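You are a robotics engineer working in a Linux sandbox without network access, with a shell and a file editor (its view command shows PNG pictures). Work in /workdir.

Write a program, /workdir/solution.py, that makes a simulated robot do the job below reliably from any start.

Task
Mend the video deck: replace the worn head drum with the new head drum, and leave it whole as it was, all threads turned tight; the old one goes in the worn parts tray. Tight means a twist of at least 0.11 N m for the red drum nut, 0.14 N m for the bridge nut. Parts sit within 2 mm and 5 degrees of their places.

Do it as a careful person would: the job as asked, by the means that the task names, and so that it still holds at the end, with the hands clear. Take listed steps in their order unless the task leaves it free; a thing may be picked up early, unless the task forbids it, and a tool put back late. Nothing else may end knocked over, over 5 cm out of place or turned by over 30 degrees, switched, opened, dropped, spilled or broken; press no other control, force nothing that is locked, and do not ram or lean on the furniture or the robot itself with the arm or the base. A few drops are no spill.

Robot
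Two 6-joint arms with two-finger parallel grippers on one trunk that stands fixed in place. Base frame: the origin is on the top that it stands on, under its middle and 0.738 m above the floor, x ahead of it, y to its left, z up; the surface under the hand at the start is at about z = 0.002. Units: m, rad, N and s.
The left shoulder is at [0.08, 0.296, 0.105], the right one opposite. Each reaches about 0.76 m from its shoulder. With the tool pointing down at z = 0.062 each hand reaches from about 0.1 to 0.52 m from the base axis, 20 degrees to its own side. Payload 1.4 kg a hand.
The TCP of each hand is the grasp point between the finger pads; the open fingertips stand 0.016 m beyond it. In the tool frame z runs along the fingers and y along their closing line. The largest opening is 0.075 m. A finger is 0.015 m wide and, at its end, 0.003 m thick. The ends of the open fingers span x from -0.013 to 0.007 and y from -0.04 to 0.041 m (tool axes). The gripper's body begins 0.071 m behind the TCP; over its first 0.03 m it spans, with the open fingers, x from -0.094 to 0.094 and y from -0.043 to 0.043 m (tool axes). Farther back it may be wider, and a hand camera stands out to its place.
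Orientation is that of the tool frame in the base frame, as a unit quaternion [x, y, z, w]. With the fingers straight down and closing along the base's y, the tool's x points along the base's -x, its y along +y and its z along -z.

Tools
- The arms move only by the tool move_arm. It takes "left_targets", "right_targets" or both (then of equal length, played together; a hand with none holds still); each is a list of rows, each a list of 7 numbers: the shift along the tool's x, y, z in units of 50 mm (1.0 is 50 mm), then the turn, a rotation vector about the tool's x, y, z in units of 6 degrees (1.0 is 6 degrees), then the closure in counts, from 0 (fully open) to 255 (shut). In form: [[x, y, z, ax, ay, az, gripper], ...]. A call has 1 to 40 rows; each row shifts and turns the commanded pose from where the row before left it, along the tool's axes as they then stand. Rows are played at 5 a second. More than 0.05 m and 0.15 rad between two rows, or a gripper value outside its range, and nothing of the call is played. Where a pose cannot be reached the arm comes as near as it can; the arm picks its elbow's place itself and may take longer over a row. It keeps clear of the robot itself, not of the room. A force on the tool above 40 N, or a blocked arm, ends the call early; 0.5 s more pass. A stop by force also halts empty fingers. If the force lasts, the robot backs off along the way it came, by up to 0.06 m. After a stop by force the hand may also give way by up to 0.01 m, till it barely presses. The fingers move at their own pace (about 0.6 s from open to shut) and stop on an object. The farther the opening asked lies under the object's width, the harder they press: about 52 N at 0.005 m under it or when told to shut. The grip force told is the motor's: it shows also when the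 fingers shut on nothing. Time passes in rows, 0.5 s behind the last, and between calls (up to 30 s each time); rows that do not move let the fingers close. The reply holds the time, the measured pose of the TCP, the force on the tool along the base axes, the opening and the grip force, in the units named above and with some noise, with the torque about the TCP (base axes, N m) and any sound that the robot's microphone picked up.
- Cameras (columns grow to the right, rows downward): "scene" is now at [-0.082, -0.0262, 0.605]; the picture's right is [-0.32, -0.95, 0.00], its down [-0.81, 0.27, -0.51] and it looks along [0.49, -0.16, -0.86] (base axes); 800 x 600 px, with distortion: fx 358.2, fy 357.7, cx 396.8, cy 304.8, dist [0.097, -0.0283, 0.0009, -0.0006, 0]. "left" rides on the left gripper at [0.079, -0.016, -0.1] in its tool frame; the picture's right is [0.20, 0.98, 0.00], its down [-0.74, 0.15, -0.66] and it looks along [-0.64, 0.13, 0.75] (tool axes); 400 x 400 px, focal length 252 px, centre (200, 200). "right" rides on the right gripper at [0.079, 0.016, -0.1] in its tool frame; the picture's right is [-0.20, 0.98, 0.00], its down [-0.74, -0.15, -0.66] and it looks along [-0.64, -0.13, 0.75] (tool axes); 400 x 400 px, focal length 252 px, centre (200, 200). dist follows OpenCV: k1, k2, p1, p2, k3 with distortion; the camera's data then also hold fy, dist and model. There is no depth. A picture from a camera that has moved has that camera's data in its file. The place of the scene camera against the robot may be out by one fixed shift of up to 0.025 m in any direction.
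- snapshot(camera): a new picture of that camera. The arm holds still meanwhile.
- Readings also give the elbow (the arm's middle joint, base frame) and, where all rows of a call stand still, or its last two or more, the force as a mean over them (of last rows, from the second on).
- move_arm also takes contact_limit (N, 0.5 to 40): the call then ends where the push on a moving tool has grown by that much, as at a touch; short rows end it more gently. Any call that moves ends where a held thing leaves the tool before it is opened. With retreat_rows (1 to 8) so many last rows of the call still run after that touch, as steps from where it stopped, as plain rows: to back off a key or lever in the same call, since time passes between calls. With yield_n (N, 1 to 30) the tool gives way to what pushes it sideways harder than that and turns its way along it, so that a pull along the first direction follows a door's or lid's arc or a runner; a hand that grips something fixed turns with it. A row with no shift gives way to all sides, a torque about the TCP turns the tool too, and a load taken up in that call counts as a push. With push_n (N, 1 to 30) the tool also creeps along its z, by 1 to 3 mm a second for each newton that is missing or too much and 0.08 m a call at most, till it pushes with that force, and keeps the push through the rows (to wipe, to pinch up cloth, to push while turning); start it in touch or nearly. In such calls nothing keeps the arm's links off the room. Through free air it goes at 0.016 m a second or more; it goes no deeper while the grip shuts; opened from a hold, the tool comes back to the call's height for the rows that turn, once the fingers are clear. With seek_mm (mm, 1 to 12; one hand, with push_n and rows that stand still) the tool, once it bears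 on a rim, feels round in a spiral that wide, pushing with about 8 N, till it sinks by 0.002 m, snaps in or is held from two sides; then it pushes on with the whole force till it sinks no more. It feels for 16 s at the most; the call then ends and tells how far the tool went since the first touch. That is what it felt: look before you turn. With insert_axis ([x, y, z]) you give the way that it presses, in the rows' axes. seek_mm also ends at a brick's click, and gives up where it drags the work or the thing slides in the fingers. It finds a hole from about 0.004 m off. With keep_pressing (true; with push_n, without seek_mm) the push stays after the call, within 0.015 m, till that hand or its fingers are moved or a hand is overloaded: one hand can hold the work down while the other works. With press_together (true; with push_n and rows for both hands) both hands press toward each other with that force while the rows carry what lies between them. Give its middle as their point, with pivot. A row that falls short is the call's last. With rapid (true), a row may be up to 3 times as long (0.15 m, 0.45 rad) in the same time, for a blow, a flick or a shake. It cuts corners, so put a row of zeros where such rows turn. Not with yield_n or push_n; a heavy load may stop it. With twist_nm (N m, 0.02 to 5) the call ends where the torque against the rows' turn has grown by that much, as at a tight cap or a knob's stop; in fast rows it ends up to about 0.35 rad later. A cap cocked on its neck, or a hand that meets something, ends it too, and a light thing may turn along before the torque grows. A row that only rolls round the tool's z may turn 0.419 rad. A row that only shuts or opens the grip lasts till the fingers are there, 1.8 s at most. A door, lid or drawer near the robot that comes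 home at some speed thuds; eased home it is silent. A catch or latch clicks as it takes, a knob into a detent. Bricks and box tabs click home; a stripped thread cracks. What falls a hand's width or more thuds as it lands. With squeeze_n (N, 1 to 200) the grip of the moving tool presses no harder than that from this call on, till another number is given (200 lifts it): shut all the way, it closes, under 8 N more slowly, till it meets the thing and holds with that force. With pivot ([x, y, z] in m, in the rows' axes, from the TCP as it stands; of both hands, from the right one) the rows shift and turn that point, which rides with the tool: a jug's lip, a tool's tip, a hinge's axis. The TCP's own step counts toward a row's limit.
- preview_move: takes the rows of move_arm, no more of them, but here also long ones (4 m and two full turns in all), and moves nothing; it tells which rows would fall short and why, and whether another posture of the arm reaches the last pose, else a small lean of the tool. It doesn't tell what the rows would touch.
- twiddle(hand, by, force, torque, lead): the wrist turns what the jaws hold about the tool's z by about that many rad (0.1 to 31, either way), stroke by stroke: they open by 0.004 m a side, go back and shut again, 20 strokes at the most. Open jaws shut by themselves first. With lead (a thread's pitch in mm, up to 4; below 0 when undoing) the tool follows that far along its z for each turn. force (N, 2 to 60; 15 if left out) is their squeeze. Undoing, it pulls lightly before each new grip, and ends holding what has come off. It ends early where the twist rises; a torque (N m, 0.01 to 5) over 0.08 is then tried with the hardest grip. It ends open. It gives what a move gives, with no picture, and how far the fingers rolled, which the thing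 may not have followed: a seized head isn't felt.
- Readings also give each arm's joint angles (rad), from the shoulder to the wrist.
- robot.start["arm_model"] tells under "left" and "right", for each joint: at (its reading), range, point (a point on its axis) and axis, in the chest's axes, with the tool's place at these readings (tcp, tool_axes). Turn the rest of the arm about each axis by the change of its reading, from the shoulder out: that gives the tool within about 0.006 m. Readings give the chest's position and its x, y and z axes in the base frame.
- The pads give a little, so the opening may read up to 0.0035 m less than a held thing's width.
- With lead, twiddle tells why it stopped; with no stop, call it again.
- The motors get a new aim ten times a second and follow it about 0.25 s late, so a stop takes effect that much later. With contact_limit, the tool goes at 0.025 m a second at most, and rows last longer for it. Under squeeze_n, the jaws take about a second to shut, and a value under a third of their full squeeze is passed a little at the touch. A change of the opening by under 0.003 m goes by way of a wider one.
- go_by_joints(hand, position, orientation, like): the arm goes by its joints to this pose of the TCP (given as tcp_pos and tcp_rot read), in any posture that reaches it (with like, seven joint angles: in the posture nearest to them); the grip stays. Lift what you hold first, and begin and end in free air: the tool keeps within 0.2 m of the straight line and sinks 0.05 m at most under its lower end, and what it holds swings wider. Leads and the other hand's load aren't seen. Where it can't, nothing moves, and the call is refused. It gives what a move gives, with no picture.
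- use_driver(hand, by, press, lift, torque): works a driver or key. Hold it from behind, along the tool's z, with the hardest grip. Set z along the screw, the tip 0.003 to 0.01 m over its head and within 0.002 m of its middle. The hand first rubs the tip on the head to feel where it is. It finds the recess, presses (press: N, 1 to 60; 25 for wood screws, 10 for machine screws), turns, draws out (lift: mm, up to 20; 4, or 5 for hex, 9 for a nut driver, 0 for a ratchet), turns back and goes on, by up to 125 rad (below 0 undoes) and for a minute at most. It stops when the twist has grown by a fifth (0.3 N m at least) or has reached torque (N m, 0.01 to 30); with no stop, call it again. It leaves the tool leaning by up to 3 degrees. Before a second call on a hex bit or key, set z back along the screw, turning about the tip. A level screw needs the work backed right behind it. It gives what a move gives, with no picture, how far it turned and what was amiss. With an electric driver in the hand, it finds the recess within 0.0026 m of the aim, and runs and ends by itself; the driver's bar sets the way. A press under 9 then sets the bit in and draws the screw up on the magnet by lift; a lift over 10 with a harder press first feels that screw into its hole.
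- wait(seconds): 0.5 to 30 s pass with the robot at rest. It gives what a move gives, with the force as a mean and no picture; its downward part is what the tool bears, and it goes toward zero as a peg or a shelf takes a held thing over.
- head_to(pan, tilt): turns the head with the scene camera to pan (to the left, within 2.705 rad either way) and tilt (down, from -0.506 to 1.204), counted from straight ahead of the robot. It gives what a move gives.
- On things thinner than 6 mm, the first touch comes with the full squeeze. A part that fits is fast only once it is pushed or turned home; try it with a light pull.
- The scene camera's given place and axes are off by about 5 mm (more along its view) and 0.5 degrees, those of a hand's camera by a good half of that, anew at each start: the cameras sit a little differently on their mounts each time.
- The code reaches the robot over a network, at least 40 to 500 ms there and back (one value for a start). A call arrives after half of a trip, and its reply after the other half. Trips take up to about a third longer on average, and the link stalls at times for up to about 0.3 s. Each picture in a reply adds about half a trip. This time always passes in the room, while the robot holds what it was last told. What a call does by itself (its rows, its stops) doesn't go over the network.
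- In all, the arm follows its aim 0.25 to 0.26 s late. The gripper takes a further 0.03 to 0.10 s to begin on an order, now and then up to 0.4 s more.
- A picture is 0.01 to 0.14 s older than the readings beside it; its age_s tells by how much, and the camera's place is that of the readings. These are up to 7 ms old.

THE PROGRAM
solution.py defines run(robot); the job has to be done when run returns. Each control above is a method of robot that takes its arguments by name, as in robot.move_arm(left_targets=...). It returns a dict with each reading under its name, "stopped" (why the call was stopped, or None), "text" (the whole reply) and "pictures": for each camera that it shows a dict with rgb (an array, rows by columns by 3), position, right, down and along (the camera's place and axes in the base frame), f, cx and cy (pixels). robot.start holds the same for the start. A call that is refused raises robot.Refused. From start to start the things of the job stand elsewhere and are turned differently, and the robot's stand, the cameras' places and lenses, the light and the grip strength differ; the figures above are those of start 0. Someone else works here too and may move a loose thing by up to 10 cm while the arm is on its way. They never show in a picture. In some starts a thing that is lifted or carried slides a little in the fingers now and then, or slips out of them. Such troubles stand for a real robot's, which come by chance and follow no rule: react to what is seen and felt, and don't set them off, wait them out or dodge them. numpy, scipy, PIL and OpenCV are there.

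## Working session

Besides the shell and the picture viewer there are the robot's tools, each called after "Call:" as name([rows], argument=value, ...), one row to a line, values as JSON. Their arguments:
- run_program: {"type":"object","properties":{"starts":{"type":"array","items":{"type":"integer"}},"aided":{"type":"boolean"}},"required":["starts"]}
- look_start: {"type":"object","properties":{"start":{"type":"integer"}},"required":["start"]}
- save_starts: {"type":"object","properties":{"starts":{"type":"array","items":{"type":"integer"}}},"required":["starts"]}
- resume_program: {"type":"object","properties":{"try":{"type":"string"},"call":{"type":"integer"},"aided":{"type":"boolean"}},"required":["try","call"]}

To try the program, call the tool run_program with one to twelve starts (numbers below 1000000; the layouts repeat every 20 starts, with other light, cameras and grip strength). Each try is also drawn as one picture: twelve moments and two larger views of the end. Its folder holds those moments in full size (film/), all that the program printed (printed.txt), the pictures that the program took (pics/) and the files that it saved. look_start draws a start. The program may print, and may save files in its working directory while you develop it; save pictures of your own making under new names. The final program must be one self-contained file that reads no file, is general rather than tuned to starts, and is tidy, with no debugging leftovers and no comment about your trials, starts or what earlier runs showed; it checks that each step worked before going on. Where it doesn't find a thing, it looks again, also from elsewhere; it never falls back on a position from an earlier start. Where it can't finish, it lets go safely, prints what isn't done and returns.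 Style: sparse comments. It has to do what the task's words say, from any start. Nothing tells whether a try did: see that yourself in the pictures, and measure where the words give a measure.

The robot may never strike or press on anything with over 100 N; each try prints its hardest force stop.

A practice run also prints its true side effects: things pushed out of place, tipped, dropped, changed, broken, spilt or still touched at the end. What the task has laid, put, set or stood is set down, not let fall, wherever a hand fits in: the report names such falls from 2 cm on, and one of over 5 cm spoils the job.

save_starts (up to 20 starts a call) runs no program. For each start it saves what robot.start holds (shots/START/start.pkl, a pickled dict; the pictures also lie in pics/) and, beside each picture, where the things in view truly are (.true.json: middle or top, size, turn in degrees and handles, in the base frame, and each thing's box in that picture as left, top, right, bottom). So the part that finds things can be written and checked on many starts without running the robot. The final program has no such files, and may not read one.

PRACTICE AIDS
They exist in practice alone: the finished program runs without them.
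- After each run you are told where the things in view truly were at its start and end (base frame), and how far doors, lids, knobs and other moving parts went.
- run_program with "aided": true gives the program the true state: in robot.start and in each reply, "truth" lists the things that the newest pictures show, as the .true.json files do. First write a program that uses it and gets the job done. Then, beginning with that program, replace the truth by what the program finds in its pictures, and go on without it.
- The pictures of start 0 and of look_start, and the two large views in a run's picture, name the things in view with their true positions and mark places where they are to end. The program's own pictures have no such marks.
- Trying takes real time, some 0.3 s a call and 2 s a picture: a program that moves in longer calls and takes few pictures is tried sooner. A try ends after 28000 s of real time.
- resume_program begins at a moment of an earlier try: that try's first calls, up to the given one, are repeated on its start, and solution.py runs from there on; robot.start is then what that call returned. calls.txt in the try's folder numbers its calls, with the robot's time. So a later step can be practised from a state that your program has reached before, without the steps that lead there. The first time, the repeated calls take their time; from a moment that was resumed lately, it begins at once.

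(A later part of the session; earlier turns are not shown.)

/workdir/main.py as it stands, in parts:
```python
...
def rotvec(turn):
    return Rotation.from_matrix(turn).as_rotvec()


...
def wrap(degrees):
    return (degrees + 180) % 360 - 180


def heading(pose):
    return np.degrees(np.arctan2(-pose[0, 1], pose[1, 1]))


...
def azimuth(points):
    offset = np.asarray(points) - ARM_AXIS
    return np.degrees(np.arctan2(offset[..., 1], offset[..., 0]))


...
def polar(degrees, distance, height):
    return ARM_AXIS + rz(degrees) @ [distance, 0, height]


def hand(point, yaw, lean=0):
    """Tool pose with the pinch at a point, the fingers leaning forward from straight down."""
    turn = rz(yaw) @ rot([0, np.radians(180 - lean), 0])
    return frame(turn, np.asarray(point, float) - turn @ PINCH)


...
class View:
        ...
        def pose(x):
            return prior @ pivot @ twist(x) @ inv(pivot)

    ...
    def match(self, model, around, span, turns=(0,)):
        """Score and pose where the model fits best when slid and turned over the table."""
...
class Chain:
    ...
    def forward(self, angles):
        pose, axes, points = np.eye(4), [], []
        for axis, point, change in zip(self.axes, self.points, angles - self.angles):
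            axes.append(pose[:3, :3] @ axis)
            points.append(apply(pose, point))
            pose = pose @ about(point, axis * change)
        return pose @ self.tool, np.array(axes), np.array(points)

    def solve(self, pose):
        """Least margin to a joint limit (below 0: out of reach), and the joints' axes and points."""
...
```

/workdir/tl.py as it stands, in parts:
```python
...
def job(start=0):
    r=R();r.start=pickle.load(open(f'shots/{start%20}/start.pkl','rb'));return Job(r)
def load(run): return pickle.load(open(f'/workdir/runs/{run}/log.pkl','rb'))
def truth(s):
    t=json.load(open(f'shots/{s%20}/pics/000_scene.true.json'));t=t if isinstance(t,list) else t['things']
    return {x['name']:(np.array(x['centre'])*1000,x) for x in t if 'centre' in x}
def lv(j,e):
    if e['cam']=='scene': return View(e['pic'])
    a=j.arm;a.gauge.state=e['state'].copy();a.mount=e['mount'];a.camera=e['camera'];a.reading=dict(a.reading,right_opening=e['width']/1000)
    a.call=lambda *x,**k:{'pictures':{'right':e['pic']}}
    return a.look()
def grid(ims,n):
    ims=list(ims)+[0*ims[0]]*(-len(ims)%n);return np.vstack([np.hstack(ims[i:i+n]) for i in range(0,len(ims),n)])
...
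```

```bash
cd /workdir; cat > sm.py <<'E'
import sys,re
run=sys.argv[1];a,b=int(sys.argv[2]),int(sys.argv[3]);mode=sys.argv[4] if len(sys.argv)>4 else ''
step=-1;lines=[]
for l in open(f'runs/{run}/out.txt'):
    l=l.rstrip()
    m=re.match(r'=== STEP (\d+)',l)
    if m: step=int(m[1])
    if not a<=step<=b or re.match(r'\s*\[pic',l) and 'p' not in mode: continue
    l=re.sub(r'\]\[[^\]]*\] F',r'] F',l);l=re.sub(r'(?<=\S) +',' ',l);l=re.sub(r' t[\d.]+ n',' n',l);l=l.replace('[ ','[').replace(' ]',']')
    if 'f' not in mode: l=re.sub(r' F\[[^\]]*\]','',l)
    lines.append(l[:170])
ind=lambda l:len(l)-len(l.lstrip())
isc=lambda l:re.match(r'\s*c\d+ ',l)
for i,l in enumerate(lines):
    nx=lines[i+1] if i+1<len(lines) else ''
    if isc(l) and 'a' not in mode and isc(nx) and ind(nx)==ind(l) and (ind(l)>1 or 'c' in mode): continue
    if 'k' in mode and (isc(l) or 'watch_deck' in l): continue
    print(l)
E
for s in 2 3; do python3 sm.py 017_start$s 9 12 | grep -v "check_grip\|watch_deck" | awk '/^insert/{p=1} /^check_seated|^===/{p=0; print} p' ; done | cut -c1-110 | grep -v "^  *close_in\|^   c"
```

```text
=== STEP 9 fit the drum nut call 348 t 747.6 real 1135
insert drum nut
 c362 n27 deck[0.6 21.8 132.7] h68.7 l0.4 lag[-1.8 -1.3 -2.1] Mz-0.01 w22.7
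 align drum nut 11
  c370 n1 deck[0.5 24.4 96.5] h69.5 l0.4 lag[0.2 -0. -1.9] Mz-0.01 w22.7
 c372 n1 deck[-0.1 24.2 93.7] h69.6 l0.3 lag[-0.2 0.3 -1.3] Mz-0.01 w22.7
 c373 n1 deck[1. 24.4 90.1] h69.6 l0.4 lag[0.6 -0.5 -1.4] Mz0.0 w22.7
 c374 n1 deck[0.7 24.7 90.] h69.5 l0.7 lag[0.6 -0.1 2.2] Mz-0.01 w22.7
 c375 n1 deck[0.6 24.7 89.7] h69.6 l0.6 lag[0.6 -0.1 5.4] Mz0.01 w22.7
 c376 n19 deck[-0.1 26.4 89.1] h-49.2 l1.3 lag[0.1 -0.2 4.8] Mz0.11 w22.7
  c378 n4 deck[-0.1 26.3 89.2] h-49.5 l1.1 lag[0.1 -0.3 4.9] Mz0.05 w22.7
 comes_away False
 c379 n2 deck[-0. 25.8 89.5] h-49.6 l1.0 lag[-0.4 -0.5 -1.2] Mz0.03 w22.7
 c380 n1 deck[-0.5 26.2 89.6] h-49.8 l0.7 lag[-0.3 -0. -1.] Mz0.01 w38.7
tighten drum nut
  c382 n18 deck[1.1 25.3 109.5] h69.6 l0.2 lag[0.8 -0.5 -2.4] Mz-0.05 w38.7
  sight_seated drum nut [0.98] h 5.34 [-0.6 0. 5.6] [-0. -0. 0.1]
  c385 n1 deck[-0.6 24.7 92.4] h69.9 l0.4 lag[0. -0.9 -1.9] Mz0.0 w38.7
 c386 n3 deck[-1.1 24.6 94.6] h60.3 l0.5 lag[-0.4 -0.4 0.5] Mz0.03 w38.7
 c394 n300 deck[-0.1 26.1 89.2] h-50.3 l0.3 lag[1.2 0.3 -0.5] Mz0.06 w22.7
 c395 n17 deck[0.8 25.4 88.2] h-30.3 l0.5 lag[1. -0.8 -1.3] Mz0.3 w22.7
 c396 n1 deck[0.4 25.5 88.2] h-36.9 l0.6 lag[0.8 -0.4 -1.3] Mz0.27 w22.7
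 c397 n1 deck[0.7 25.9 88.3] h-42.6 l0.7 lag[1.3 -0.4 -1.2] Mz0.33 w22.7
 c398 n1 deck[0.9 26.2 88.3] h-48.4 l0.7 lag[1.7 -0.5 -1.1] Mz0.35 w23.0
 c399 n1 deck[0.5 26.1 87.7] h-50.3 l0.2 lag[1.5 -0.3 -1.7] Mz0.05 w39.0
check_seated drum nut
=== STEP 10 fit the bridge call 401 t 896.7 real 1356
insert bridge
 c416 n23 deck[-7.7 25.1 131.4] h-58.7 l0.9 lag[-0.2 0.2 -3.5] Mz0.0 w29.3
 align bridge 23
  c424 n1 deck[-7.5 25.4 120.7] h-58.9 l1.0 lag[0.4 -0.9 -1.] Mz-0.02 w29.3
 c426 n1 deck[-7.8 25.5 116.2] h-58.9 l1.0 lag[0.3 -0.4 -2.] Mz-0.03 w29.3
 c427 n1 deck[-7.4 25.4 113.3] h-58.9 l1.0 lag[0.5 -0.8 -1.4] Mz-0.02 w29.3
 c428 n1 deck[-7.3 26.1 109.7] h-58.9 l1.0 lag[1.1 -0.6 -1.5] Mz0.01 w29.3
 c429 n1 deck[-7.3 26.1 106.8] h-58.9 l1.1 lag[1.2 -0.5 -1.] Mz-0.03 w29.3
 c430 n1 deck[-7.3 25.9 103.2] h-58.9 l1.1 lag[0.9 -0.6 -1.1] Mz-0.02 w29.3
 c431 n1 deck[-7.8 26.1 98.7] h-58.7 l1.1 lag[0.9 -0.1 -2.1] Mz0.01 w29.3
 c432 n1 deck[-7.6 26. 98.2] h-58.8 l0.9 lag[0.9 -0.3 1.] Mz-0.02 w29.3
 c433 n1 deck[-7. 25.9 98.1] h-58.9 l0.9 lag[1.1 -0.9 4.4] Mz-0.02 w29.3
 c434 n1 deck[-7.7 26.2 97.6] h-58.8 l0.7 lag[0.8 -0.2 8.3] Mz0.06 w29.3
 c435 n2 deck[-8.4 25.5 98.] h-58.8 l0.7 lag[-0.1 0.1 1.4] Mz0.0 w29.3
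 c436 n1 deck[-8.2 25.8 98.] h-58.8 l0.6 lag[0.2 -0. 1.5] Mz-0.06 w48.3
check_seated bridge
=== STEP 11 fit the second bridge nut call 438 t 944.1 real 1428
insert second bridge nut
 c452 n27 deck[65.1 23.2 136.5] h60.1 l3.5 lag[-0.8 -1.4 1.7] Mz-0.01 w21.0
 align second bridge nut 11
  c460 n1 deck[63.6 24. 122.6] h60.3 l3.1 lag[-0.6 -0.6 -2.8] Mz0.03 w21.0
  c463 n1 deck[64.5 24.7 124.6] h60.4 l3.3 lag[-0.2 -0.1 -2.1] Mz0.02 w21.0
 c465 n1 deck[65. 25.6 124.4] h60.3 l3.4 lag[0.8 -0.2 1.3] Mz0.02 w21.0
 c466 n1 deck[64.9 25.6 121.7] h60.3 l3.5 lag[0.6 -0.2 2.2] Mz0.02 w21.0
 c467 n1 deck[65.3 25.2 121.3] h60.3 l3.7 lag[0.6 -0.7 5.4] Mz0.01 w21.0
 c468 n1 deck[65.1 25.4 120.8] h60.3 l3.9 lag[0.5 -0.4 8.4] Mz0.01 w21.0
 c469 n19 deck[63.7 26.6 118.] h-58.9 l4.2 lag[-0.8 -0.1 5.5] Mz0.06 w21.0
  c471 n4 deck[63.8 26.6 117.9] h-59.1 l4.2 lag[-0.7 -0.2 5.4] Mz0.07 w21.0
 comes_away False
 c472 n2 deck[63.7 26.2 117.9] h-59.3 l4.1 lag[-1.2 -0.4 -1.4] Mz0.04 w21.0
 c473 n1 deck[64.2 27. 119.3] h-59.4 l4.0 lag[-0.2 -0.4 0.] Mz0.02 w37.0
tighten second bridge nut
  c475 n18 deck[65.9 25.3 137.1] h60.1 l2.9 lag[1. -1.7 -1.9] Mz-0.05 w37.0
  sight_seated second bridge nut [0.98] h 4.51 [-0.7 0.5 4.8] [-0. -0. 0.1]
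  c477 n3 deck[63.8 24.4 119.7] h60.3 l2.8 lag[-1. -1.2 -1.7] Mz0.02 w37.0
 c478 n3 deck[61.3 25.6 122.] h50.7 l3.3 lag[-1.3 1.6 0.8] Mz0.03 w37.0
 c485 n264 deck[65.8 26.3 116.] h-59.5 l3.8 lag[2. -1.6 -1.4] Mz0.02 w20.8
 c486 n17 deck[64.6 25.7 114.6] h-41.1 l3.2 lag[0.9 -0.9 -2.5] Mz0.06 w20.8
 c487 n1 deck[64.7 25.7 114.4] h-47.3 l3.2 lag[1. -1.1 -2.7] Mz0.02 w20.8
 c488 n1 deck[64.7 26.4 114.6] h-53.0 l3.4 lag[1.4 -0.6 -2.5] Mz0.02 w20.8
 c489 n1 deck[64.7 26.4 114.2] h-59.2 l3.6 lag[1.5 -0.7 -2.8] Mz0.09 w20.8
 c490 n17 deck[65.9 26.5 114.2] h-41.3 l3.7 lag[2.2 -1.6 -2.7] Mz0.05 w20.8
 c491 n1 deck[66.2 26.2 114.] h-47.4 l3.8 lag[2.1 -2. -2.9] Mz0.09 w20.8
 c492 n1 deck[66. 26.4 114.] h-53.4 l3.5 lag[2.2 -1.8 -3.] Mz0.05 w20.8
 c493 n1 deck[65.7 26.6 114.] h-59.5 l3.7 lag[2.2 -1.3 -2.9] Mz0.09 w20.8
 c494 n17 deck[64.7 25.8 115.2] h-40.2 l3.4 lag[1. -1. -1.5] Mz0.18 w20.8
 c495 n1 deck[65.5 26. 115.4] h-45.4 l4.0 lag[1.5 -1.6 -1.2] Mz0.31 w20.8
 c496 n1 deck[64.8 25.9 115.4] h-51.5 l3.8 lag[1.1 -0.9 -1.2] Mz0.33 w20.8
 c497 n1 deck[65.5 26.1 115.5] h-58.1 l4.1 lag[1.6 -1.3 -1.] Mz0.23 w20.8
 c498 n1 deck[63.9 25.6 115.4] h-59.0 l3.7 lag[0.4 -0.2 -1.2] Mz0.07 w36.7
check_seated second bridge nut
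=== STEP 12 fit the first bridge nut call 500 t 1099.3 real 1690
insert first bridge nut
 c513 n29 deck[-64.5 25.1 134.8] h79.5 l0.7 lag[-0. 0.3 0.2] Mz-0.03 w20.8
 align first bridge nut 11
  c519 n1 deck[-64.8 25.3 125.8] h80.2 l0.4 lag[-1.1 -0.1 -2.9] Mz-0.05 w20.8
  c527 n1 deck[-63.4 25.2 126.7] h79.6 l0.5 lag[-0.2 0.4 -0.7] Mz-0.03 w20.8
  c533 n1 deck[-63.9 25. 125.9] h79.7 l0.5 lag[-0.9 -0.9 -1.3] Mz-0.02 w20.8
  c541 n1 deck[-64.5 25.1 125.9] h79.7 l0.4 lag[0.6 -0.3 -0.9] Mz0.05 w20.8
 c543 n1 deck[-64.1 24.7 121.9] h79.7 l0.3 lag[0.3 -0.7 -1.4] Mz0.02 w20.8
 c544 n1 deck[-63.7 25.3 119.3] h79.7 l0.4 lag[1.1 -0.8 -0.6] Mz0.03 w20.8
 c545 n1 deck[-63.6 25.3 119.1] h79.7 l0.7 lag[1.1 -0.7 2.8] Mz0.0 w20.8
 c546 n1 deck[-63.2 25.3 118.8] h79.7 l0.9 lag[1.3 -1.2 6.2] Mz0.0 w20.8
 c547 n19 deck[-63.5 26.7 117.9] h-39.2 l1.3 lag[-0.2 -0.1 5.2] Mz0.08 w20.8
  c549 n4 deck[-63.4 26.5 117.9] h-39.3 l0.8 lag[-0.2 -0.3 5.1] Mz0.08 w20.8
 comes_away False
 c550 n2 deck[-63.4 26.3 118.1] h-39.3 l0.7 lag[-0.4 -0.4 -0.1] Mz0.09 w20.8
 c551 n1 deck[-63.5 26.3 118.1] h-39.5 l0.7 lag[-0.4 -0.3 -0.1] Mz0.04 w36.7
tighten first bridge nut
  c553 n18 deck[-62.9 26.2 136.5] h79.8 l0.3 lag[2. -0.9 -1.5] Mz-0.09 w36.7
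  sight_seated first bridge nut [0.96] h 4.33 [-0.8 0.1 4.6] [-0. -0. 0.2]
  c555 n3 deck[-64.5 25.4 118.5] h80.0 l0.3 lag[0.8 -0.7 -1.6] Mz-0.04 w36.7
 c556 n3 deck[-67.1 24.5 120.1] h70.5 l0.4 lag[-1.4 1.2 0.2] Mz0.07 w36.7
 c563 n264 deck[-64.2 25.6 114.5] h-39.9 l0.7 lag[0.6 -0.1 -1.6] Mz0.02 w21.0
 c564 n17 deck[-63.6 25.7 113.8] h-22.1 l0.7 lag[1. -0.6 -2.] Mz0.04 w20.5
 c565 n1 deck[-63.7 26. 114.3] h-27.8 l0.5 lag[1.3 -0.3 -1.5] Mz0.08 w20.5
 c566 n1 deck[-63.8 25.8 114.1] h-33.7 l0.4 lag[1. -0.4 -1.8] Mz0.08 w20.5
 c567 n1 deck[-63.7 26.5 114.1] h-40.2 l0.6 lag[1.7 -0.2 -1.8] Mz0.07 w20.5
 c568 n17 deck[-63.6 26.4 114.1] h-21.6 l0.6 lag[1.7 -0.2 -1.6] Mz0.01 w20.8
 c569 n1 deck[-63.2 26.5 114.] h-27.9 l0.7 lag[1.8 -0.5 -1.6] Mz0.08 w20.8
 c570 n1 deck[-62.9 26.6 114.1] h-34.0 l0.7 lag[2.1 -0.7 -1.4] Mz0.09 w20.8
 c571 n1 deck[-62.9 26.5 114.] h-40.2 l0.7 lag[2.1 -0.8 -1.6] Mz0.05 w20.8
 c572 n17 deck[-64.1 25.7 113.8] h-20.5 l0.2 lag[0.7 -0.2 -1.7] Mz0.27 w21.0
 c573 n1 deck[-64.8 25.1 113.8] h-27.1 l0.2 lag[0. 0.1 -1.5] Mz0.16 w21.0
 c574 n1 deck[-64. 25.8 113.8] h-33.1 l0.3 lag[0.9 -0.3 -1.5] Mz0.17 w20.8
 c575 n1 deck[-63.5 26.4 113.4] h-38.5 l0.5 lag[1.7 -0.3 -2.1] Mz0.21 w20.8
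 c576 n17 deck[-63.6 25.6 113.8] h-20.0 l0.5 lag[0.9 -0.6 -1.4] Mz0.38 w20.8
 c577 n1 deck[-64.3 25.8 114.] h-26.2 l0.6 lag[0.7 0.1 -1.2] Mz0.33 w21.0
 c578 n1 deck[-64.6 25.5 113.7] h-33.0 l0.7 lag[0.2 0.2 -1.5] Mz0.19 w21.0
 c579 n1 deck[-63.8 26.2 114.] h-38.8 l0.7 lag[1.2 -0.1 -1.1] Mz0.18 w20.8
 c580 n17 deck[-63.6 26. 113.8] h-20.1 l0.5 lag[1.3 -0.4 -1.2] Mz0.19 w20.8
 c581 n1 deck[-63. 26.1 113.6] h-26.3 l0.8 lag[1.6 -0.9 -1.3] Mz0.3 w21.0
 c582 n1 deck[-63.7 25.9 113.8] h-32.9 l0.7 lag[1.1 -0.4 -1.1] Mz0.24 w21.0
 c583 n1 deck[-63.6 26.1 113.8] h-39.6 l0.7 lag[1.3 -0.4 -1.] Mz0.16 w20.8
 c584 n17 deck[-64. 25.5 113.1] h-20.2 l0.3 lag[0.7 -0.4 -1.7] Mz0.3 w20.8
 c585 n1 deck[-63.2 26.3 113.2] h-26.3 l0.4 lag[1.8 -0.7 -1.6] Mz0.29 w21.0
 c586 n1 deck[-63.8 25.9 113.1] h-32.8 l0.5 lag[1.1 -0.3 -1.6] Mz0.27 w21.0
 c587 n1 deck[-63. 26.6 113.1] h-39.2 l0.6 lag[2.1 -0.6 -1.6] Mz0.19 w20.8
 c588 n1 deck[-63.5 26.8 113.] h-40.2 l0.6 lag[2.1 -0.1 -1.7] Mz0.03 w36.7
check_seated first bridge nut
=== STEP 9 fit the drum nut call 362 t 808.5 real 1223
insert drum nut
 c378 n33 deck[-1. 24. 137.4] h70.5 l0.7 lag[-1.1 -0.5 2.3] Mz0.0 w22.8
 align drum nut 11
  c386 n1 deck[-0.1 25.9 96.7] h70.9 l0.4 lag[0.5 -0.6 1.8] Mz-0.02 w22.8
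 c388 n1 deck[-1.1 27. 92.4] h71.1 l0.7 lag[0. 1.1 0.9] Mz0.0 w22.8
 c389 n1 deck[-0.6 26.3 90.7] h71.1 l0.5 lag[0. 0.2 2.7] Mz-0.03 w22.7
 c390 n1 deck[-0.7 26.6 90.5] h71.1 l0.5 lag[0.1 0.5 6.] Mz0.02 w22.7
 c391 n1 deck[-0.4 26.5 89.7] h71.1 l1.4 lag[0.1 0.3 8.8] Mz0.0 w22.7
 c392 n19 deck[0.9 24.1 89.3] h-48.1 l1.7 lag[-0. -4.5 8.5] Mz0.09 w22.7
  c394 n4 deck[1.6 23.5 89.3] h-48.7 l1.5 lag[0.3 -5.4 8.5] Mz0.0 w22.7
 comes_away False
 c395 n2 deck[0.4 24.3 89.2] h-48.5 l1.6 lag[-0.3 -4.1 3.] Mz0.02 w22.7
 c396 n1 deck[0. 25.3 87.1] h-48.7 l1.2 lag[-0. -3.1 0.8] Mz-0.02 w38.6
tighten drum nut
  c398 n18 deck[0.5 25.4 106.4] h70.8 l0.3 lag[0.7 -1. -1.2] Mz-0.06 w38.6
  sight_seated drum nut [0.9] h 5.23 [-0.1 -0.2 5.8] [-0. -0. -0.]
  c402 n1 deck[-0.2 25.3 93.2] h71.0 l0.3 lag[-1. -0.5 -2.4] Mz0.0 w38.6
 c403 n3 deck[-1.2 26.9 96.3] h61.7 l0.3 lag[-1. 1.4 0.7] Mz0.09 w38.6
 c411 n300 deck[-1.5 23.7 89.1] h-48.5 l0.5 lag[-1.8 -0.2 -2.2] Mz0.07 w22.8
 c412 n17 deck[1.7 23.6 88.2] h-28.9 l0.7 lag[0.8 -2. -2.7] Mz0.29 w22.5
 c413 n1 deck[2.6 23.3 88.1] h-34.5 l0.8 lag[1.3 -2.7 -2.7] Mz0.29 w22.7
 c414 n1 deck[1. 23.8 88.3] h-40.9 l1.0 lag[0.3 -1.3 -2.6] Mz0.37 w22.7
 c415 n1 deck[1.6 23.1 88.1] h-47.5 l1.0 lag[0.3 -2.2 -2.8] Mz0.32 w22.5
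 c416 n1 deck[1. 24.1 88.1] h-48.9 l0.8 lag[0.5 -1. -2.8] Mz0.04 w39.5
check_seated drum nut
=== STEP 10 fit the bridge call 418 t 966.8 real 1475
insert bridge
 c433 n16 deck[-7.8 22.8 133.2] h-33.5 l0.4 lag[-0.8 -2.4 -2.1] Mz-0.04 w29.3
 align bridge 23
  c441 n1 deck[-8.2 25.9 122.8] h-33.3 l0.9 lag[0. 1. -1.8] Mz-0.03 w29.3
  c444 n1 deck[-8.2 25.3 122.1] h-33.3 l0.9 lag[0.6 0.7 -2.2] Mz-0.03 w29.3
  c452 n1 deck[-8. 25.1 120.3] h-33.2 l0.9 lag[0.2 0.4 -0.4] Mz-0.01 w29.3
  c459 n1 deck[-7.3 25.3 122.7] h-33.5 l0.8 lag[-0.1 0.5 1.2] Mz0.03 w29.3
 c461 n1 deck[-6.9 25.2 118.8] h-33.5 l0.9 lag[0.1 -0. 0.7] Mz0.02 w29.3
 c462 n1 deck[-7.6 24.9 113.5] h-33.5 l1.1 lag[-0.6 0. -1.2] Mz0.0 w29.3
 c463 n1 deck[-7.4 24.8 109.1] h-33.5 l1.1 lag[-0.4 -0.2 -2.1] Mz-0.04 w29.3
 c464 n1 deck[-7.8 24.7 104.7] h-33.5 l1.1 lag[-0.8 -0.1 -3.] Mz0.02 w29.3
 c465 n1 deck[-7.9 25.4 101.9] h-33.4 l1.1 lag[-0.6 0.7 -2.3] Mz0.06 w29.3
 c466 n1 deck[-7.5 24.5 99.8] h-33.5 l1.1 lag[-0.6 -0.3 -0.9] Mz0.01 w29.3
 c467 n1 deck[-7.5 24.7 99.1] h-33.6 l1.0 lag[-0.5 -0.1 2.] Mz0.01 w29.3
 c468 n1 deck[-7.6 24.9 98.9] h-33.6 l0.8 lag[-0.6 0.1 5.3] Mz0.02 w29.3
 c469 n1 deck[-7.7 24.5 98.5] h-33.7 l0.6 lag[-1. -0.3 8.9] Mz0.0 w29.3
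 c470 n2 deck[-7.7 23.9 98.9] h-33.7 l0.6 lag[-1.3 -0.8 2.6] Mz0.0 w29.3
 c471 n1 deck[-7.3 24.3 98.7] h-33.7 l0.8 lag[-0.8 -0.6 2.5] Mz-0.01 w48.2
check_seated bridge
=== STEP 11 fit the second bridge nut call 473 t 1029.2 real 1563
insert second bridge nut
 c487 n27 deck[65.1 22.1 134.8] h63.9 l9.0 lag[0.2 -2.1 -0.8] Mz-0.04 w20.6
 align second bridge nut 11
  c495 n1 deck[63.3 25.4 124.2] h64.6 l9.0 lag[-0. -1.1 -0.7] Mz0.0 w20.6
  c503 n1 deck[63.7 23.6 122.9] h64.5 l8.7 lag[-1.2 -0.8 -1.9] Mz-0.02 w20.6
  c509 n1 deck[63.8 24. 125.3] h64.6 l8.9 lag[-0.4 0.1 -2.] Mz0.0 w20.6
  c517 n1 deck[65. 23.2 130.7] h64.3 l9.3 lag[-0.3 0.4 -0.8] Mz0.0 w20.6
 c519 n1 deck[63.8 23.8 126.1] h64.4 l8.9 lag[-0.9 1.2 -2.] Mz0.0 w20.6
 c520 n1 deck[64.5 23.8 122.6] h64.3 l8.9 lag[-0.4 0.9 -2.] Mz-0.03 w20.6
 c521 n1 deck[64. 23.6 119.8] h64.3 l8.9 lag[-0.9 0.9 -1.3] Mz0.02 w20.6
 c522 n1 deck[64. 23.6 119.6] h64.3 l9.1 lag[-0.9 1. 1.9] Mz-0.01 w20.6
 c523 n1 deck[64. 23.6 119.3] h64.3 l9.2 lag[-1.1 1. 5.3] Mz-0.01 w20.6
 c524 n19 deck[65.3 22.8 116.3] h-55.2 l10.0 lag[-0.9 -2.8 2.2] Mz0.03 w20.6
  c526 n4 deck[64.7 23.6 116.3] h-55.5 l9.9 lag[-0.9 -1.8 2.2] Mz0.04 w20.6
 comes_away False
 c527 n2 deck[64.1 24.2 116.7] h-55.6 l9.7 lag[-0.9 -0.9 -5.3] Mz0.03 w20.6
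 c528 n1 deck[64.4 24.7 119.2] h-55.6 l9.8 lag[-0.4 -0.7 -2.8] Mz0.0 w36.5
tighten second bridge nut
  c530 n18 deck[71. 27.3 140.5] h64.3 l9.3 lag[6. -1.3 -2.3] Mz-0.03 w36.5
  sight_seated second bridge nut [0.96] h 4.11 [-0.6 0.4 4.4] [-0. -0. 0.]
  c534 n1 deck[63. 25.8 118.] h64.6 l8.5 lag[-0.2 -3.5 -1.5] Mz-0.01 w36.5
 c535 n3 deck[60.6 28.3 119.8] h55.0 l9.0 lag[-0.8 -0. 0.3] Mz0.06 w36.5
 c542 n246 deck[60.9 25. 114.2] h-54.8 l8.9 lag[-2.3 1.1 -1.5] Mz0.05 w21.0
 c543 n17 deck[61.8 24.4 112.8] h-37.0 l8.7 lag[-1.9 0.1 -2.8] Mz0.07 w20.9
 c544 n1 deck[61.9 24.2 112.4] h-43.0 l8.7 lag[-1.9 -0.1 -3.2] Mz0.07 w20.9
 c545 n1 deck[62. 24.1 112.4] h-48.8 l8.6 lag[-1.8 -0.4 -3.2] Mz0.06 w20.9
 c546 n1 deck[61.5 25.1 113.] h-55.1 l9.0 lag[-1.7 1. -2.7] Mz0.08 w20.9
 c547 n17 deck[62.1 23.8 114.2] h-37.4 l8.8 lag[-1.9 -0.4 -1.2] Mz0.07 w20.9
 c548 n1 deck[62.3 23.8 114.2] h-43.0 l8.9 lag[-1.8 -0.7 -1.2] Mz0.07 w20.9
 c549 n1 deck[62.5 23.9 114.] h-48.9 l8.9 lag[-1.5 -0.6 -1.4] Mz0.09 w20.9
 c550 n1 deck[62.6 24.2 114.3] h-54.9 l8.8 lag[-1.3 -0.5 -1.2] Mz0.05 w20.9
 c551 n17 deck[61.8 23.9 113.3] h-36.9 l8.6 lag[-2.1 -0.3 -1.8] Mz0.04 w20.9
 c552 n1 deck[61.2 24.6 113.3] h-42.9 l8.6 lag[-2.2 0.5 -1.8] Mz0.1 w20.9
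 c553 n1 deck[61.8 24.1 113.1] h-48.8 l8.8 lag[-2. -0.1 -2.1] Mz0.06 w20.9
 c554 n1 deck[61.3 25. 113.3] h-55.1 l9.1 lag[-1.9 0.9 -1.8] Mz0.08 w20.9
 c555 n17 deck[62.5 23.3 113.6] h-35.8 l9.1 lag[-2. -1.2 -1.3] Mz0.22 w20.9
 c556 n1 deck[62.8 23.8 113.8] h-42.0 l9.5 lag[-1.4 -0.8 -1.1] Mz0.27 w21.0
 c557 n1 deck[64.1 23.5 113.9] h-48.5 l9.7 lag[-0.5 -1.8 -1.] Mz0.14 w20.9
 c558 n1 deck[64.9 23.4 113.7] h-54.1 l9.6 lag[0.1 -2.4 -1.2] Mz0.23 w20.7
 >> stopped in row 17 (right hand): the held thing left the tool; the commanded pose is now the measured one
 c559 n17 deck[82.1 23.6 115.2] h-37.8 l13.1 lag[0. 0. 0.] Mz-0.04 w0.0
 !! MISHAP the arm stopped: stopped in row 17 (right hand): the held thing left the tool; the commanded pose i
recover
 c561 n1 deck[82.3 23.7 115.9] h-37.8 l13.2 lag[0.2 -0.1 0.7] Mz-0.03 w14.0
 c562 n3 deck[81. 22. 143.4] h-37.7 l13.0 lag[-1.8 -0.7 2.] Mz-0.05 w14.0
 c563 n3 deck[81.7 23.3 147.8] h-37.6 l13.2 lag[-0.6 -0.1 2.] Mz0.01 w14.0
tighten second bridge nut
  c566 n20 deck[66.2 25.2 144.2] h64.3 l10.1 lag[1.9 -1.1 -1.4] Mz0.01 w37.0
  c568 n1 deck[64.8 23.9 139.4] h64.5 l9.2 lag[-0.2 -1.8 2.8] Mz-0.04 w37.0
  sight_seated second bridge nut [0.94] h -0.43 [-0.3 0.2 -0.7] [-0. -0. -0.]
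  c571 n1 deck[63.9 24.6 111.9] h64.7 l8.8 lag[-0.3 -1.5 -2.8] Mz-0.03 w37.0
 c572 n3 deck[63.4 26.2 115.] h55.2 l8.8 lag[0.3 0.1 0.4] Mz0.07 w37.0
 c572 n0 deck[63.4 26.2 115.] h55.2 l8.8 lag[0.3 0.1 0.4] Mz0.07 w37.0
 c573 n11 deck[67.2 24.3 112.3] h-35.7 l9.4 lag[2.4 -2.7 -2.] Mz0.21 w20.6
 c574 n1 deck[66. 24.4 112.9] h-41.5 l9.5 lag[1.4 -2. -1.4] Mz0.36 w20.9
 c575 n1 deck[65.7 23.4 112.6] h-47.6 l9.5 lag[0.6 -2.6 -1.8] Mz0.3 w20.9
 c576 n1 deck[64.3 23.7 112.6] h-54.1 l9.5 lag[-0.3 -1.6 -1.8] Mz0.25 w20.9
 c577 n1 deck[64.1 24.8 112.4] h-55.0 l9.2 lag[0.1 -0.6 -2.] Mz0.05 w37.0
check_seated second bridge nut
=== STEP 12 fit the first bridge nut call 579 t 1244.9 real 1912
insert first bridge nut
 c594 n27 deck[-65. 27.2 136.5] h78.1 l0.1 lag[0.1 0.6 1.4] Mz-0.02 w20.6
 align first bridge nut 11
  c602 n1 deck[-64.8 27. 127.4] h78.7 l0.1 lag[-0.4 -0.1 1.8] Mz0.0 w20.6
 c604 n1 deck[-64.1 27.4 124.9] h78.7 l0.2 lag[0.5 -0.2 2.7] Mz-0.04 w20.6
 c605 n1 deck[-65. 27.5 120.2] h78.7 l0.4 lag[-0.1 0.4 1.5] Mz-0.02 w20.6
 c606 n1 deck[-65. 27.7 120.1] h78.7 l0.3 lag[-0. 0.5 4.9] Mz0.0 w20.6
 c607 n1 deck[-65. 27.7 119.8] h78.8 l0.6 lag[-0. 0.5 8.2] Mz-0.05 w20.6
 c608 n19 deck[-61.9 24.5 119.1] h-40.5 l0.9 lag[-0.6 -2.5 7.5] Mz0.08 w20.6
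  c610 n4 deck[-62.5 25.1 118.8] h-40.6 l0.8 lag[-0.8 -1.6 7.2] Mz0.05 w20.6
 comes_away False
 c611 n2 deck[-62.7 25. 119.1] h-40.6 l0.8 lag[-0.9 -1.6 1.9] Mz0.04 w20.6
 c612 n1 deck[-63.3 25.8 118.3] h-40.7 l0.3 lag[-0.9 -0.7 1.] Mz0.04 w36.5
tighten first bridge nut
  c614 n18 deck[-63.5 27.6 134.8] h78.4 l0.3 lag[1.3 1.7 -1.2] Mz-0.08 w36.5
  sight_seated first bridge nut [0.94] h 4.23 [-0.3 0.2 4.8] [-0. -0. 0.1]
  c618 n1 deck[-64.4 25.6 117.8] h78.8 l0.3 lag[-0. 0.5 -3.2] Mz-0.02 w36.5
 c619 n3 deck[-64.8 25.9 121.4] h69.5 l0.2 lag[-0.3 1.1 0.5] Mz0.07 w36.5
 c626 n246 deck[-64.7 24.5 115.7] h-40.7 l0.7 lag[-0.8 -0.3 -1.7] Mz0.05 w20.9
 c627 n17 deck[-65.2 24.1 116.] h-22.1 l0.6 lag[-1.3 -0.5 -1.1] Mz0.04 w20.7
 c628 n1 deck[-65.7 24.6 116.] h-28.2 l0.5 lag[-1.4 0.3 -1.1] Mz0.11 w20.7
 c629 n1 deck[-65.2 24.3 115.9] h-34.3 l0.7 lag[-1.2 -0.2 -1.2] Mz0.07 w20.9
 c630 n1 deck[-65.1 24.3 116.] h-40.6 l0.4 lag[-1.2 -0.2 -1.] Mz0.06 w20.7
 c631 n17 deck[-66. 24.3 116.3] h-22.5 l0.7 lag[-1.9 0.2 -0.6] Mz0.0 w20.9
 c632 n1 deck[-65.9 24.4 116.1] h-28.5 l0.8 lag[-1.8 0.2 -0.8] Mz0.03 w20.9
 c633 n1 deck[-65.5 24.3 116.1] h-34.4 l0.7 lag[-1.4 -0.1 -0.8] Mz0.06 w20.9
 c634 n1 deck[-65.8 24.6 116.1] h-40.4 l0.7 lag[-1.5 0.3 -0.8] Mz0.1 w20.9
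 c635 n17 deck[-64.8 24.4 115.3] h-22.3 l0.6 lag[-0.8 -0.4 -1.3] Mz0.01 w20.9
 c636 n1 deck[-64.7 24.4 115.3] h-28.1 l0.5 lag[-0.8 -0.4 -1.3] Mz0.08 w20.9
 c637 n1 deck[-65. 24.6 115.3] h-34.4 l0.4 lag[-0.8 -0.1 -1.3] Mz0.06 w20.9
 c638 n1 deck[-64.7 24.6 115.1] h-40.6 l0.3 lag[-0.6 -0.3 -1.5] Mz0.06 w20.9
 c639 n17 deck[-62.8 24.7 115.2] h-21.9 l0.5 lag[1.1 -1.2 -1.2] Mz0.27 w20.6
 c640 n1 deck[-62.7 24.6 115.3] h-26.6 l0.3 lag[0.9 -1.4 -1.] Mz0.32 w20.7
 c641 n1 deck[-62.9 24.5 115.4] h-32.6 l0.6 lag[0.8 -1.4 -1.] Mz0.32 w20.7
 c642 n1 deck[-63. 24.3 115.4] h-39.6 l0.7 lag[0.6 -1.4 -1.] Mz0.28 w20.7
 c643 n1 deck[-63.8 24.8 115.1] h-40.6 l0.7 lag[0.2 -0.6 -1.3] Mz0.06 w36.7
check_seated first bridge nut
```

```bash
cd /workdir; python3 sm.py 017_start1 7 7 pc | head -48; python3 sm.py 017_start3 7 8 pc | grep -v "^  *c[0-9]" | head -90
```

```text
=== STEP 7 fit the new head drum call 256 t 770.4 real 1178
pick new head drum
 c257 n1 deck[-286.8 1. 40.5] h26.5 l0.9 lag[-0.4 -1.1 -4.9] Mz0.0 w75.0
 locate new head drum
  c258 n32 deck[192.7 56.1 78.] h-10.4 l11.9 lag[8. -0.6 4.] Mz0.0 w75.0
  [pic 54 call 259]
  sight new head drum True [0.2, 0.5, 0.51, 0.37, 0.36, 0.38, 0.85, 0.97] guess [531.6 -388.4 9.8] -> [537.7 -392.4 14.2] [4.6 -17. -1.]
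 choose_grasp 0 [530.7 -393.4 32.] [171.1 15.2 163.4]
 c261 n11 deck[193. 49. 47.] h-14.3 l16.1 lag[-0.7 0.3 -8.6] Mz0.01 w75.0
 [pic 55 call 262]
 sight new head drum False [0.11, 0.3, 0.28, 0.22, 0.2, 0.25, 0.26, 0.26] guess [537.7 -392.4 14.2] ->
 !! MISHAP the new head drum has been moved call 262
recover
 c266 n5 deck[193.4 48.9 135.1] h-13.8 l19.7 lag[-0.4 -0.2 -11.6] Mz-0.02 w75.0
pick new head drum
 c267 n1 deck[195. 50.9 140.5] h-13.7 l20.6 lag[1.9 -0.4 -6.] Mz0.0 w75.0
 locate new head drum
  c268 n20 deck[190.6 51.6 110.9] h78.9 l8.0 lag[25.7 -2.6 3.4] Mz0.01 w75.0
  [pic 56 call 269]
  sight new head drum True [0.19, 0.44, 0.51, 0.42, 0.38, 0.43, 0.72, 0.85] guess [537.7 -392.4 14.2] -> [530.6 -388.7 10.8] [5.4 -16.2 -0.9]
 choose_grasp 0 [523.9 -390. 28.6] [170.6 14.3 163.6]
 c271 n23 deck[186. 45.5 46.4] h-13.5 l15.9 lag[-0.3 0.9 -5.8] Mz-0.03 w75.0
 [pic 57 call 272]
 sight new head drum False [0.04, 0.29, 0.32, 0.25, 0.24, 0.21, 0.26, 0.27] guess [530.6 -388.7 10.8] ->
 !! MISHAP the new head drum has been moved call 272
recover
 c276 n5 deck[213.8 73.8 166.4] h-11.7 l28.6 lag[35.9 -8.3 22.6] Mz0.0 w75.0
pick new head drum
 c277 n1 deck[220.4 80.4 155.7] h-11.7 l29.1 lag[45. -10.7 12.1] Mz-0.05 w75.0
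 locate new head drum
  c278 n8 deck[186.9 47.4 67.9] h-10.9 l9.0 lag[-1.1 0.3 -6.8] Mz-0.02 w75.0
  [pic 58 call 279]
  sight new head drum True [0.96] guess [530.6 -388.7 10.8] -> [532.3 -390. 9.] [4.7 -15.8 -0.9]
 choose_grasp 0 [525.7 -391.1 26.8] [171.3 14. 163.7]
 c281 n10 deck[188. 45. 47.2] h-14.2 l15.7 lag[-1.6 0.1 -3.] Mz-0.05 w75.0
 [pic 59 call 282]
 sight new head drum True [0.11, 0.27, 0.32, 0.21, 0.24, 0.26, 0.4, 0.92] guess [532.3 -390. 9.] -> [519.7 -388.1 -1.6] [8.6 -12.6 -15.]
 !! MISHAP the new head drum has been moved call 282
=== GAVE UP the new head drum has been moved
=== END call 282 t 824.9 real 1230
=== STEP 7 fit the new head drum call 242 t 643.5 real 1004
pick new head drum
 locate new head drum
  [pic 46 call 245]
  sight new head drum True [0.92] guess [699.2 -322.7 6.8] -> [698.2 -325.7 7.7] [3.8 9.1 0.6]
 choose_grasp 51 [692.6 -326.7 23.3] [175. 41.8 176.7]
  [pic 47 call 251]
 carry new head drum [0.21] [7.9 0. 16.9] [-179.7 -51.2 179.7]
 [pic 48 call 253]
 check_grip False [0.35, 0.11, 0.1, 0.28, 0.17, 0.15] [7.9 0. 16.9] [-179.7 -51.2 179.7]
park new head drum
 choose_spot [429. -528. 6.] [0. 9.2 28.5]
 [pic 49 call 255]
 check_grip False [0.33, 0.12, 0.18, 0.26, 0.19, 0.15] [7.9 0. 16.9] [-179.7 -51.2 179.7]
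 set_down new head drum
pick new head drum
 locate new head drum
  [pic 50 call 268]
  sight new head drum True [0.9] guess [428.4 -529.8 -0.7] -> [428.9 -531.7 0.9] [-0.4 0. 28.1]
 choose_grasp 0 [427.6 -530.8 19.9] [-179.8 0.3 148.1]
 [pic 51 call 271]
 sight new head drum True [0.93] guess [428.9 -531.7 0.9] -> [428.5 -531.4 1.6] [-0.5 -0.4 -31.9]
 [pic 52 call 275]
 sight new head drum True [0.93] guess [428.5 -531.4 1.6] -> [429.1 -530.6 1.3] [-0.5 -0.9 -31.8]
 [pic 53 call 278]
 sight new head drum True [0.93] guess [429.1 -530.6 1.3] -> [429.4 -530.5 1.3] [-0.5 -1.1 -31.8]
  [pic 54 call 280]
 carry new head drum [0.95] [-1.1 -0.2 18.5] [-179.7 0.5 180.]
 [pic 55 call 282]
 check_grip True [0.93] [-0.9 -0.2 18.4] [-179.8 0.1 180.]
insert new head drum
 align new head drum 43
  [pic 56 call 284]
  check_grip True [0.92] [-1. -0.3 18.5] [179.8 -0.1 180.]
  watch_deck [0.9, 0.91] deck [407. -252.4 0.7] -33.52 res [-0. -0.3 0.1] -0.05
  [pic 57 call 292]
  check_grip True [0.91] [-1.1 -0.3 18.6] [179.8 0.3 180.]
  watch_deck [0.91, 0.91] deck [407.1 -252.5 0.8] -33.52 res [-0.3 -0.2 0.5] -0.01
  [pic 58 call 296]
  check_grip True [0.91] [-1.1 -0.3 18.6] [179.9 0.2 180.]
  watch_deck [0.91, 0.91] deck [407.1 -252.3 0.8] -33.52 res [-0.3 0.7 0.4] 0.06
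  [pic 59 call 299]
  check_grip True [0.91] [-1.2 -0.3 18.6] [179.8 0.3 180.]
  watch_deck [0.91, 0.9] deck [407.1 -252.3 0.8] -33.52 res [-0.1 0.4 0.3] 0.05
check_seated new head drum
  [pic 60 call 320]
  watch_deck [0.91, 0.91] deck [407.3 -252.2 0.8] -33.51 res [0.1 0.4 0.3] 0.05
 sight_seated new head drum [0.89] h -0.32 [-0.2 0.7 -0.] [-0.2 -0. 0.1]
=== STEP 8 fit the rotor call 320 t 749.7 real 1147
pick rotor
 locate rotor
  [pic 61 call 323]
  sight rotor True [0.98] guess [295. -501.9 1.6] -> [295.7 -501.7 1.3] [0.4 -0.8 -96.1]
 choose_grasp 0 [294.8 -500.1 18.8] [-179.8 0.9 119.5]
 [pic 62 call 326]
 sight rotor True [0.0, 0.93, 0.58, 0.63, 0.55, 0.56, 0.55, 0.57] guess [295.7 -501.7 1.3] -> [243.2 -524.1 2.] [-0.3 -0.4 -46.6]
 !! MISHAP the rotor has been moved call 326
recover
pick rotor
 locate rotor
  [pic 63 call 333]
  sight rotor True [0.1, 0.94, 0.72, 0.69, 0.68, 0.75, 0.75, 0.74] guess [243.2 -524.1 2.] -> [216.8 -535. 2.9] [-0.4 -0.2 -48.4]
 choose_grasp 0 [216. -533.7 20.4] [-179.6 0.2 127.2]
 [pic 64 call 336]
 sight rotor True [0.97] guess [216.8 -535. 2.9] -> [217.7 -535.1 2.3] [-0.8 -0. -48.3]
 [pic 65 call 339]
 sight rotor True [0.88] guess [217.7 -535.1 2.3] -> [218.3 -535.1 2.3] [-0.6 0.6 -48.2]
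  [pic 66 call 341]
 carry rotor [0.93] [-1.5 -0.2 17.7] [-179.6 -1.3 175.6]
 [pic 67 call 343]
 check_grip True [0.92] [-1.6 -0.2 17.8] [-179.8 -1.2 175.6]
insert rotor
 align rotor 21
  [pic 68 call 345]
  check_grip True [0.86] [-1.4 -0.3 17.5] [179.4 -1.3 175.8]
  watch_deck [0.92, 0.92] deck [407.3 -252.1 0.8] -33.50 res [0.2 -0. -0.1] 0.04
  [pic 69 call 349]
  check_grip True [0.84] [-1.2 -0.2 17.3] [179.7 -1.4 175.6]
  watch_deck [0.93, 0.93] deck [407.3 -252.2 0.8] -33.50 res [0.3 -0.2 0.3] -0.03
check_seated rotor
  [pic 70 call 362]
  watch_deck [0.93, 0.93] deck [407.4 -252.2 0.8] -33.50 res [0.1 0.1 0.1] 0.00
 sight_seated rotor [0.35, 0.76, 0.77, 0.76, 0.44] h 0.68 [-0.1 0.6 0.8] [-0.3 0.5 0.7]
```

```bash
cd /workdir; grep -E "c(258|26[0-9]|27[0-9]) " runs/017_start1/out.txt | cut -c1-200; sed -n 272,280p runs/017_start1/calls.txt | cut -c1-400; python3 - <<'E'
from tl import *
j=job(1);c=j.arm.gauge.chain;print(c.low,c.high,c.points,c.axes,c.angles)
L=load('017_start1')
ims=[]
for k in (54,55,56,57,58,59):
    v=lv(j,L[k]);T=truth(1)['new head drum'][0]
    ims.append(np.ascontiguousarray(v.image[...,::-1]).astype(np.uint8))
cv2.imwrite('v/a.png',grid(ims,3))
E
```

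```text
  c258 t780.3 n32 deck[192.7  56.1  78. ] h-10.4 l11.9 lag[ 8.  -0.6  4. ][-0.5 -1.8  0.3] F[0.8, 0.0, 1.4] Mz0.0 w75.0
 c260 t782.3 n1 deck[190.9  53.7  74.8] h-10.5 l11.1 lag[ 5.1 -0.3  0.6][-0.2 -1.   0.2] F[-1.6, 0.1, 0.6] Mz0.04 w75.0
 c261 t785.8 n11 deck[193.  49.  47.] h-14.3 l16.1 lag[-0.7  0.3 -8.6][0.  1.6 0.1] F[9.8, -2.9, 1.6] Mz0.01 w75.0
 c264 t789.7 n1 deck[193.4  49.3  45.1] h-14.3 l16.1 lag[ -0.2   0.1 -10.5][0.  1.6 0.1] F[9.9, -2.8, 2.2] Mz-0.01 w75.0
 c265 t791.4 n3 deck[194.4  49.6  77.6] h-14.1 l17.3 lag[ 0.4 -0.6 -2.6][-0.4  0.2  0.1] F[-9.8, 3.1, -3.8] Mz-0.04 w75.0
 c266 t793.4 n5 deck[193.4  48.9 135.1] h-13.8 l19.7 lag[ -0.4  -0.2 -11.6][ 0.1  1.6 -0. ] F[-7.8, 2.9, -4.8] Mz-0.02 w75.0
 c267 t794.6 n1 deck[195.   50.9 140.5] h-13.7 l20.6 lag[ 1.9 -0.4 -6. ][-0.2  0.6 -0. ] F[0.2, 0.3, -1.2] Mz0.0 w75.0
  c268 t800.1 n20 deck[190.6  51.6 110.9] h78.9 l8.0 lag[25.7 -2.6  3.4][-0.9 -5.9 -0.2] F[-10.2, 1.2, -8.3] Mz0.01 w75.0
 c270 t802.1 n1 deck[190.7  51.7 111.5] h79.0 l8.1 lag[25.8 -2.7  4. ][-0.9 -6.1 -0.1] F[-7.2, 0.8, -4.9] Mz0.02 w75.0
 c271 t808.2 n23 deck[186.   45.5  46.4] h-13.5 l15.9 lag[-0.3  0.9 -5.8][0.1 1.3 0.7] F[2.5, -1.0, 1.1] Mz-0.03 w75.0
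 c274 t812.1 n1 deck[186.9  46.4  50.5] h-13.7 l16.9 lag[ 0.8  0.6 -1.4][-0.1  0.1  0.3] F[5.2, -2.1, 2.7] Mz0.03 w75.0
 c275 t813.6 n3 deck[187.7  47.4  79.7] h-13.6 l17.7 lag[1.8 0.6 3.1][-0.4 -0.8  0.3] F[-5.5, 1.6, -1.0] Mz0.02 w75.0
 c276 t815.6 n5 deck[213.8  73.8 166.4] h-11.7 l28.6 lag[35.9 -8.3 22.6][ -2.8 -10.4   0.2] F[-7.3, 3.2, -4.4] Mz0.0 w75.0
 c277 t816.7 n1 deck[220.4  80.4 155.7] h-11.7 l29.1 lag[ 45.  -10.7  12.1][ -3.  -10.9   0.2] F[-6.5, 2.2, -6.8] Mz-0.05 w75.0
  c278 t819.7 n8 deck[186.9  47.4  67.9] h-10.9 l9.0 lag[-1.1  0.3 -6.8][ 0.1  1.  -0.2] F[10.8, -2.9, 1.5] Mz-0.02 w75.0
272 808.6 s snapshot
273 810.9 s wait
274 812.1 s move_arm
275 813.6 s move_arm
276 815.6 s move_arm
277 816.7 s move_arm
278 819.7 s move_arm
279 820.2 s snapshot
280 821.5 s move_arm
[-2.58 -1.54  0.03 -1.54  0.03 -2.06] [3.02 2.06 3.05 1.54 3.11 2.06] [[  60.  -300.    64. ]
 [  80.  -299.8  104.9]
 [ 195.7 -299.1  342.2]
 [ 447.3 -297.4  360.3]
 [ 485.1 -297.2  285.4]
 [ 444.9 -297.3  251. ]] [[ 0.    0.    1.  ]
 [-0.01  1.    0.  ]
 [-0.01  1.    0.  ]
 [-0.01  1.    0.  ]
 [-1.   -0.01  0.02]
 [-0.02  0.01 -1.  ]] [0.01 0.45 1.29 1.42 1.57 0.01]
```

View /workdir/v/a.png

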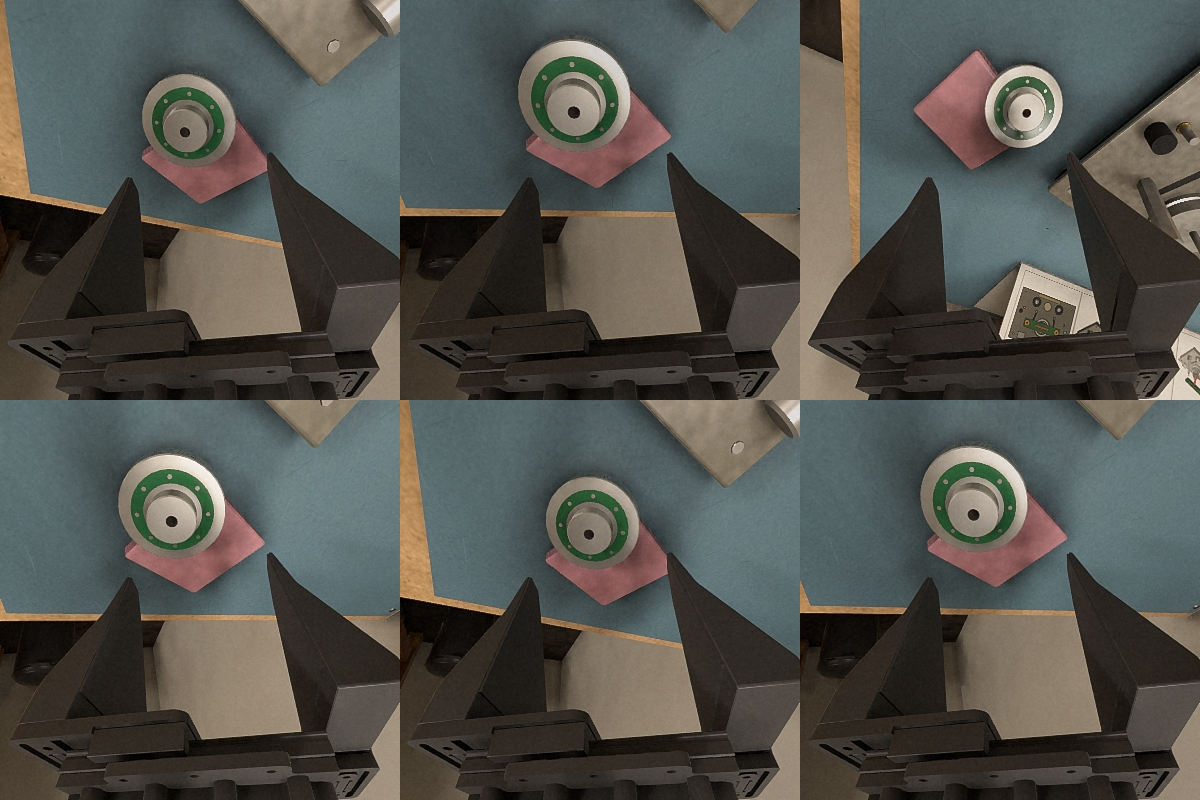

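```bash
cd /workdir; python3 - <<'E'
from tl import *
j=job(1);c=j.arm.gauge.chain
def sol(pose):
    angles, bearing = c.angles.copy(), azimuth(pose[:3, 3])
    angles[[0, 5]] = np.radians([bearing, wrap(bearing - heading(pose))])
    for _ in range(20):
        tool, axes, points = c.forward(angles)
        error = np.r_[(pose[:3, 3] - tool[:3, 3]) / 300, rotvec(pose[:3, :3] @ tool[:3, :3].T)]
        if np.abs(error).max() < 1e-4: return angles
        slope = np.c_[np.cross(axes, tool[:3, 3] - points) / 300, axes]
        step = np.linalg.solve(slope @ slope.T + 1e-4 * np.eye(6), slope @ error)
        angles += step * min(1, 0.5 / np.abs(step).max()); angles[2] = max(angles[2], 0.2)
for r,z,l in [(460,110,2),(460,110,4),(460,110,8),(480,75,2),(480,75,6),(480,75,10),(490,155,16),(490,155,18),(490,155,22),(420,210,12),(420,210,16),(420,210,20),(400,155,4),(400,155,8),(255,210,10),(660,20,45),(640,20,42),(640,50,42),(450,125,10)]:
    print(r,z,l,sol(hand(polar(0,r,z),0,l)))
E
```

```text
460 110 2 None
460 110 4 None
460 110 8 None
480 75 2 None
480 75 6 None
480 75 10 [-0.    0.97  0.55  1.45  1.57  0.  ]
490 155 16 None
490 155 18 None
490 155 22 [-0.    0.81  0.52  1.42  1.57  0.  ]
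420 210 12 None
420 210 16 [-0.    0.75  0.36  1.75  1.57  0.  ]
420 210 20 [-0.    0.55  0.73  1.52  1.57  0.  ]
400 155 4 [-0.    0.73  0.66  1.69  1.57  0.  ]
400 155 8 [-0.    0.61  0.86  1.54  1.57  0.  ]
255 210 10 [-0.   -0.    1.43  1.54  1.57  0.  ]
660 20 45 [-0.    1.16  0.59  0.61  1.57  0.  ]
640 20 42 [-0.    1.08  0.72  0.61  1.57  0.  ]
640 50 42 [-0.    1.1   0.55  0.76  1.57  0.  ]
450 125 10 [-0.    0.83  0.6   1.54  1.57  0.  ]
```

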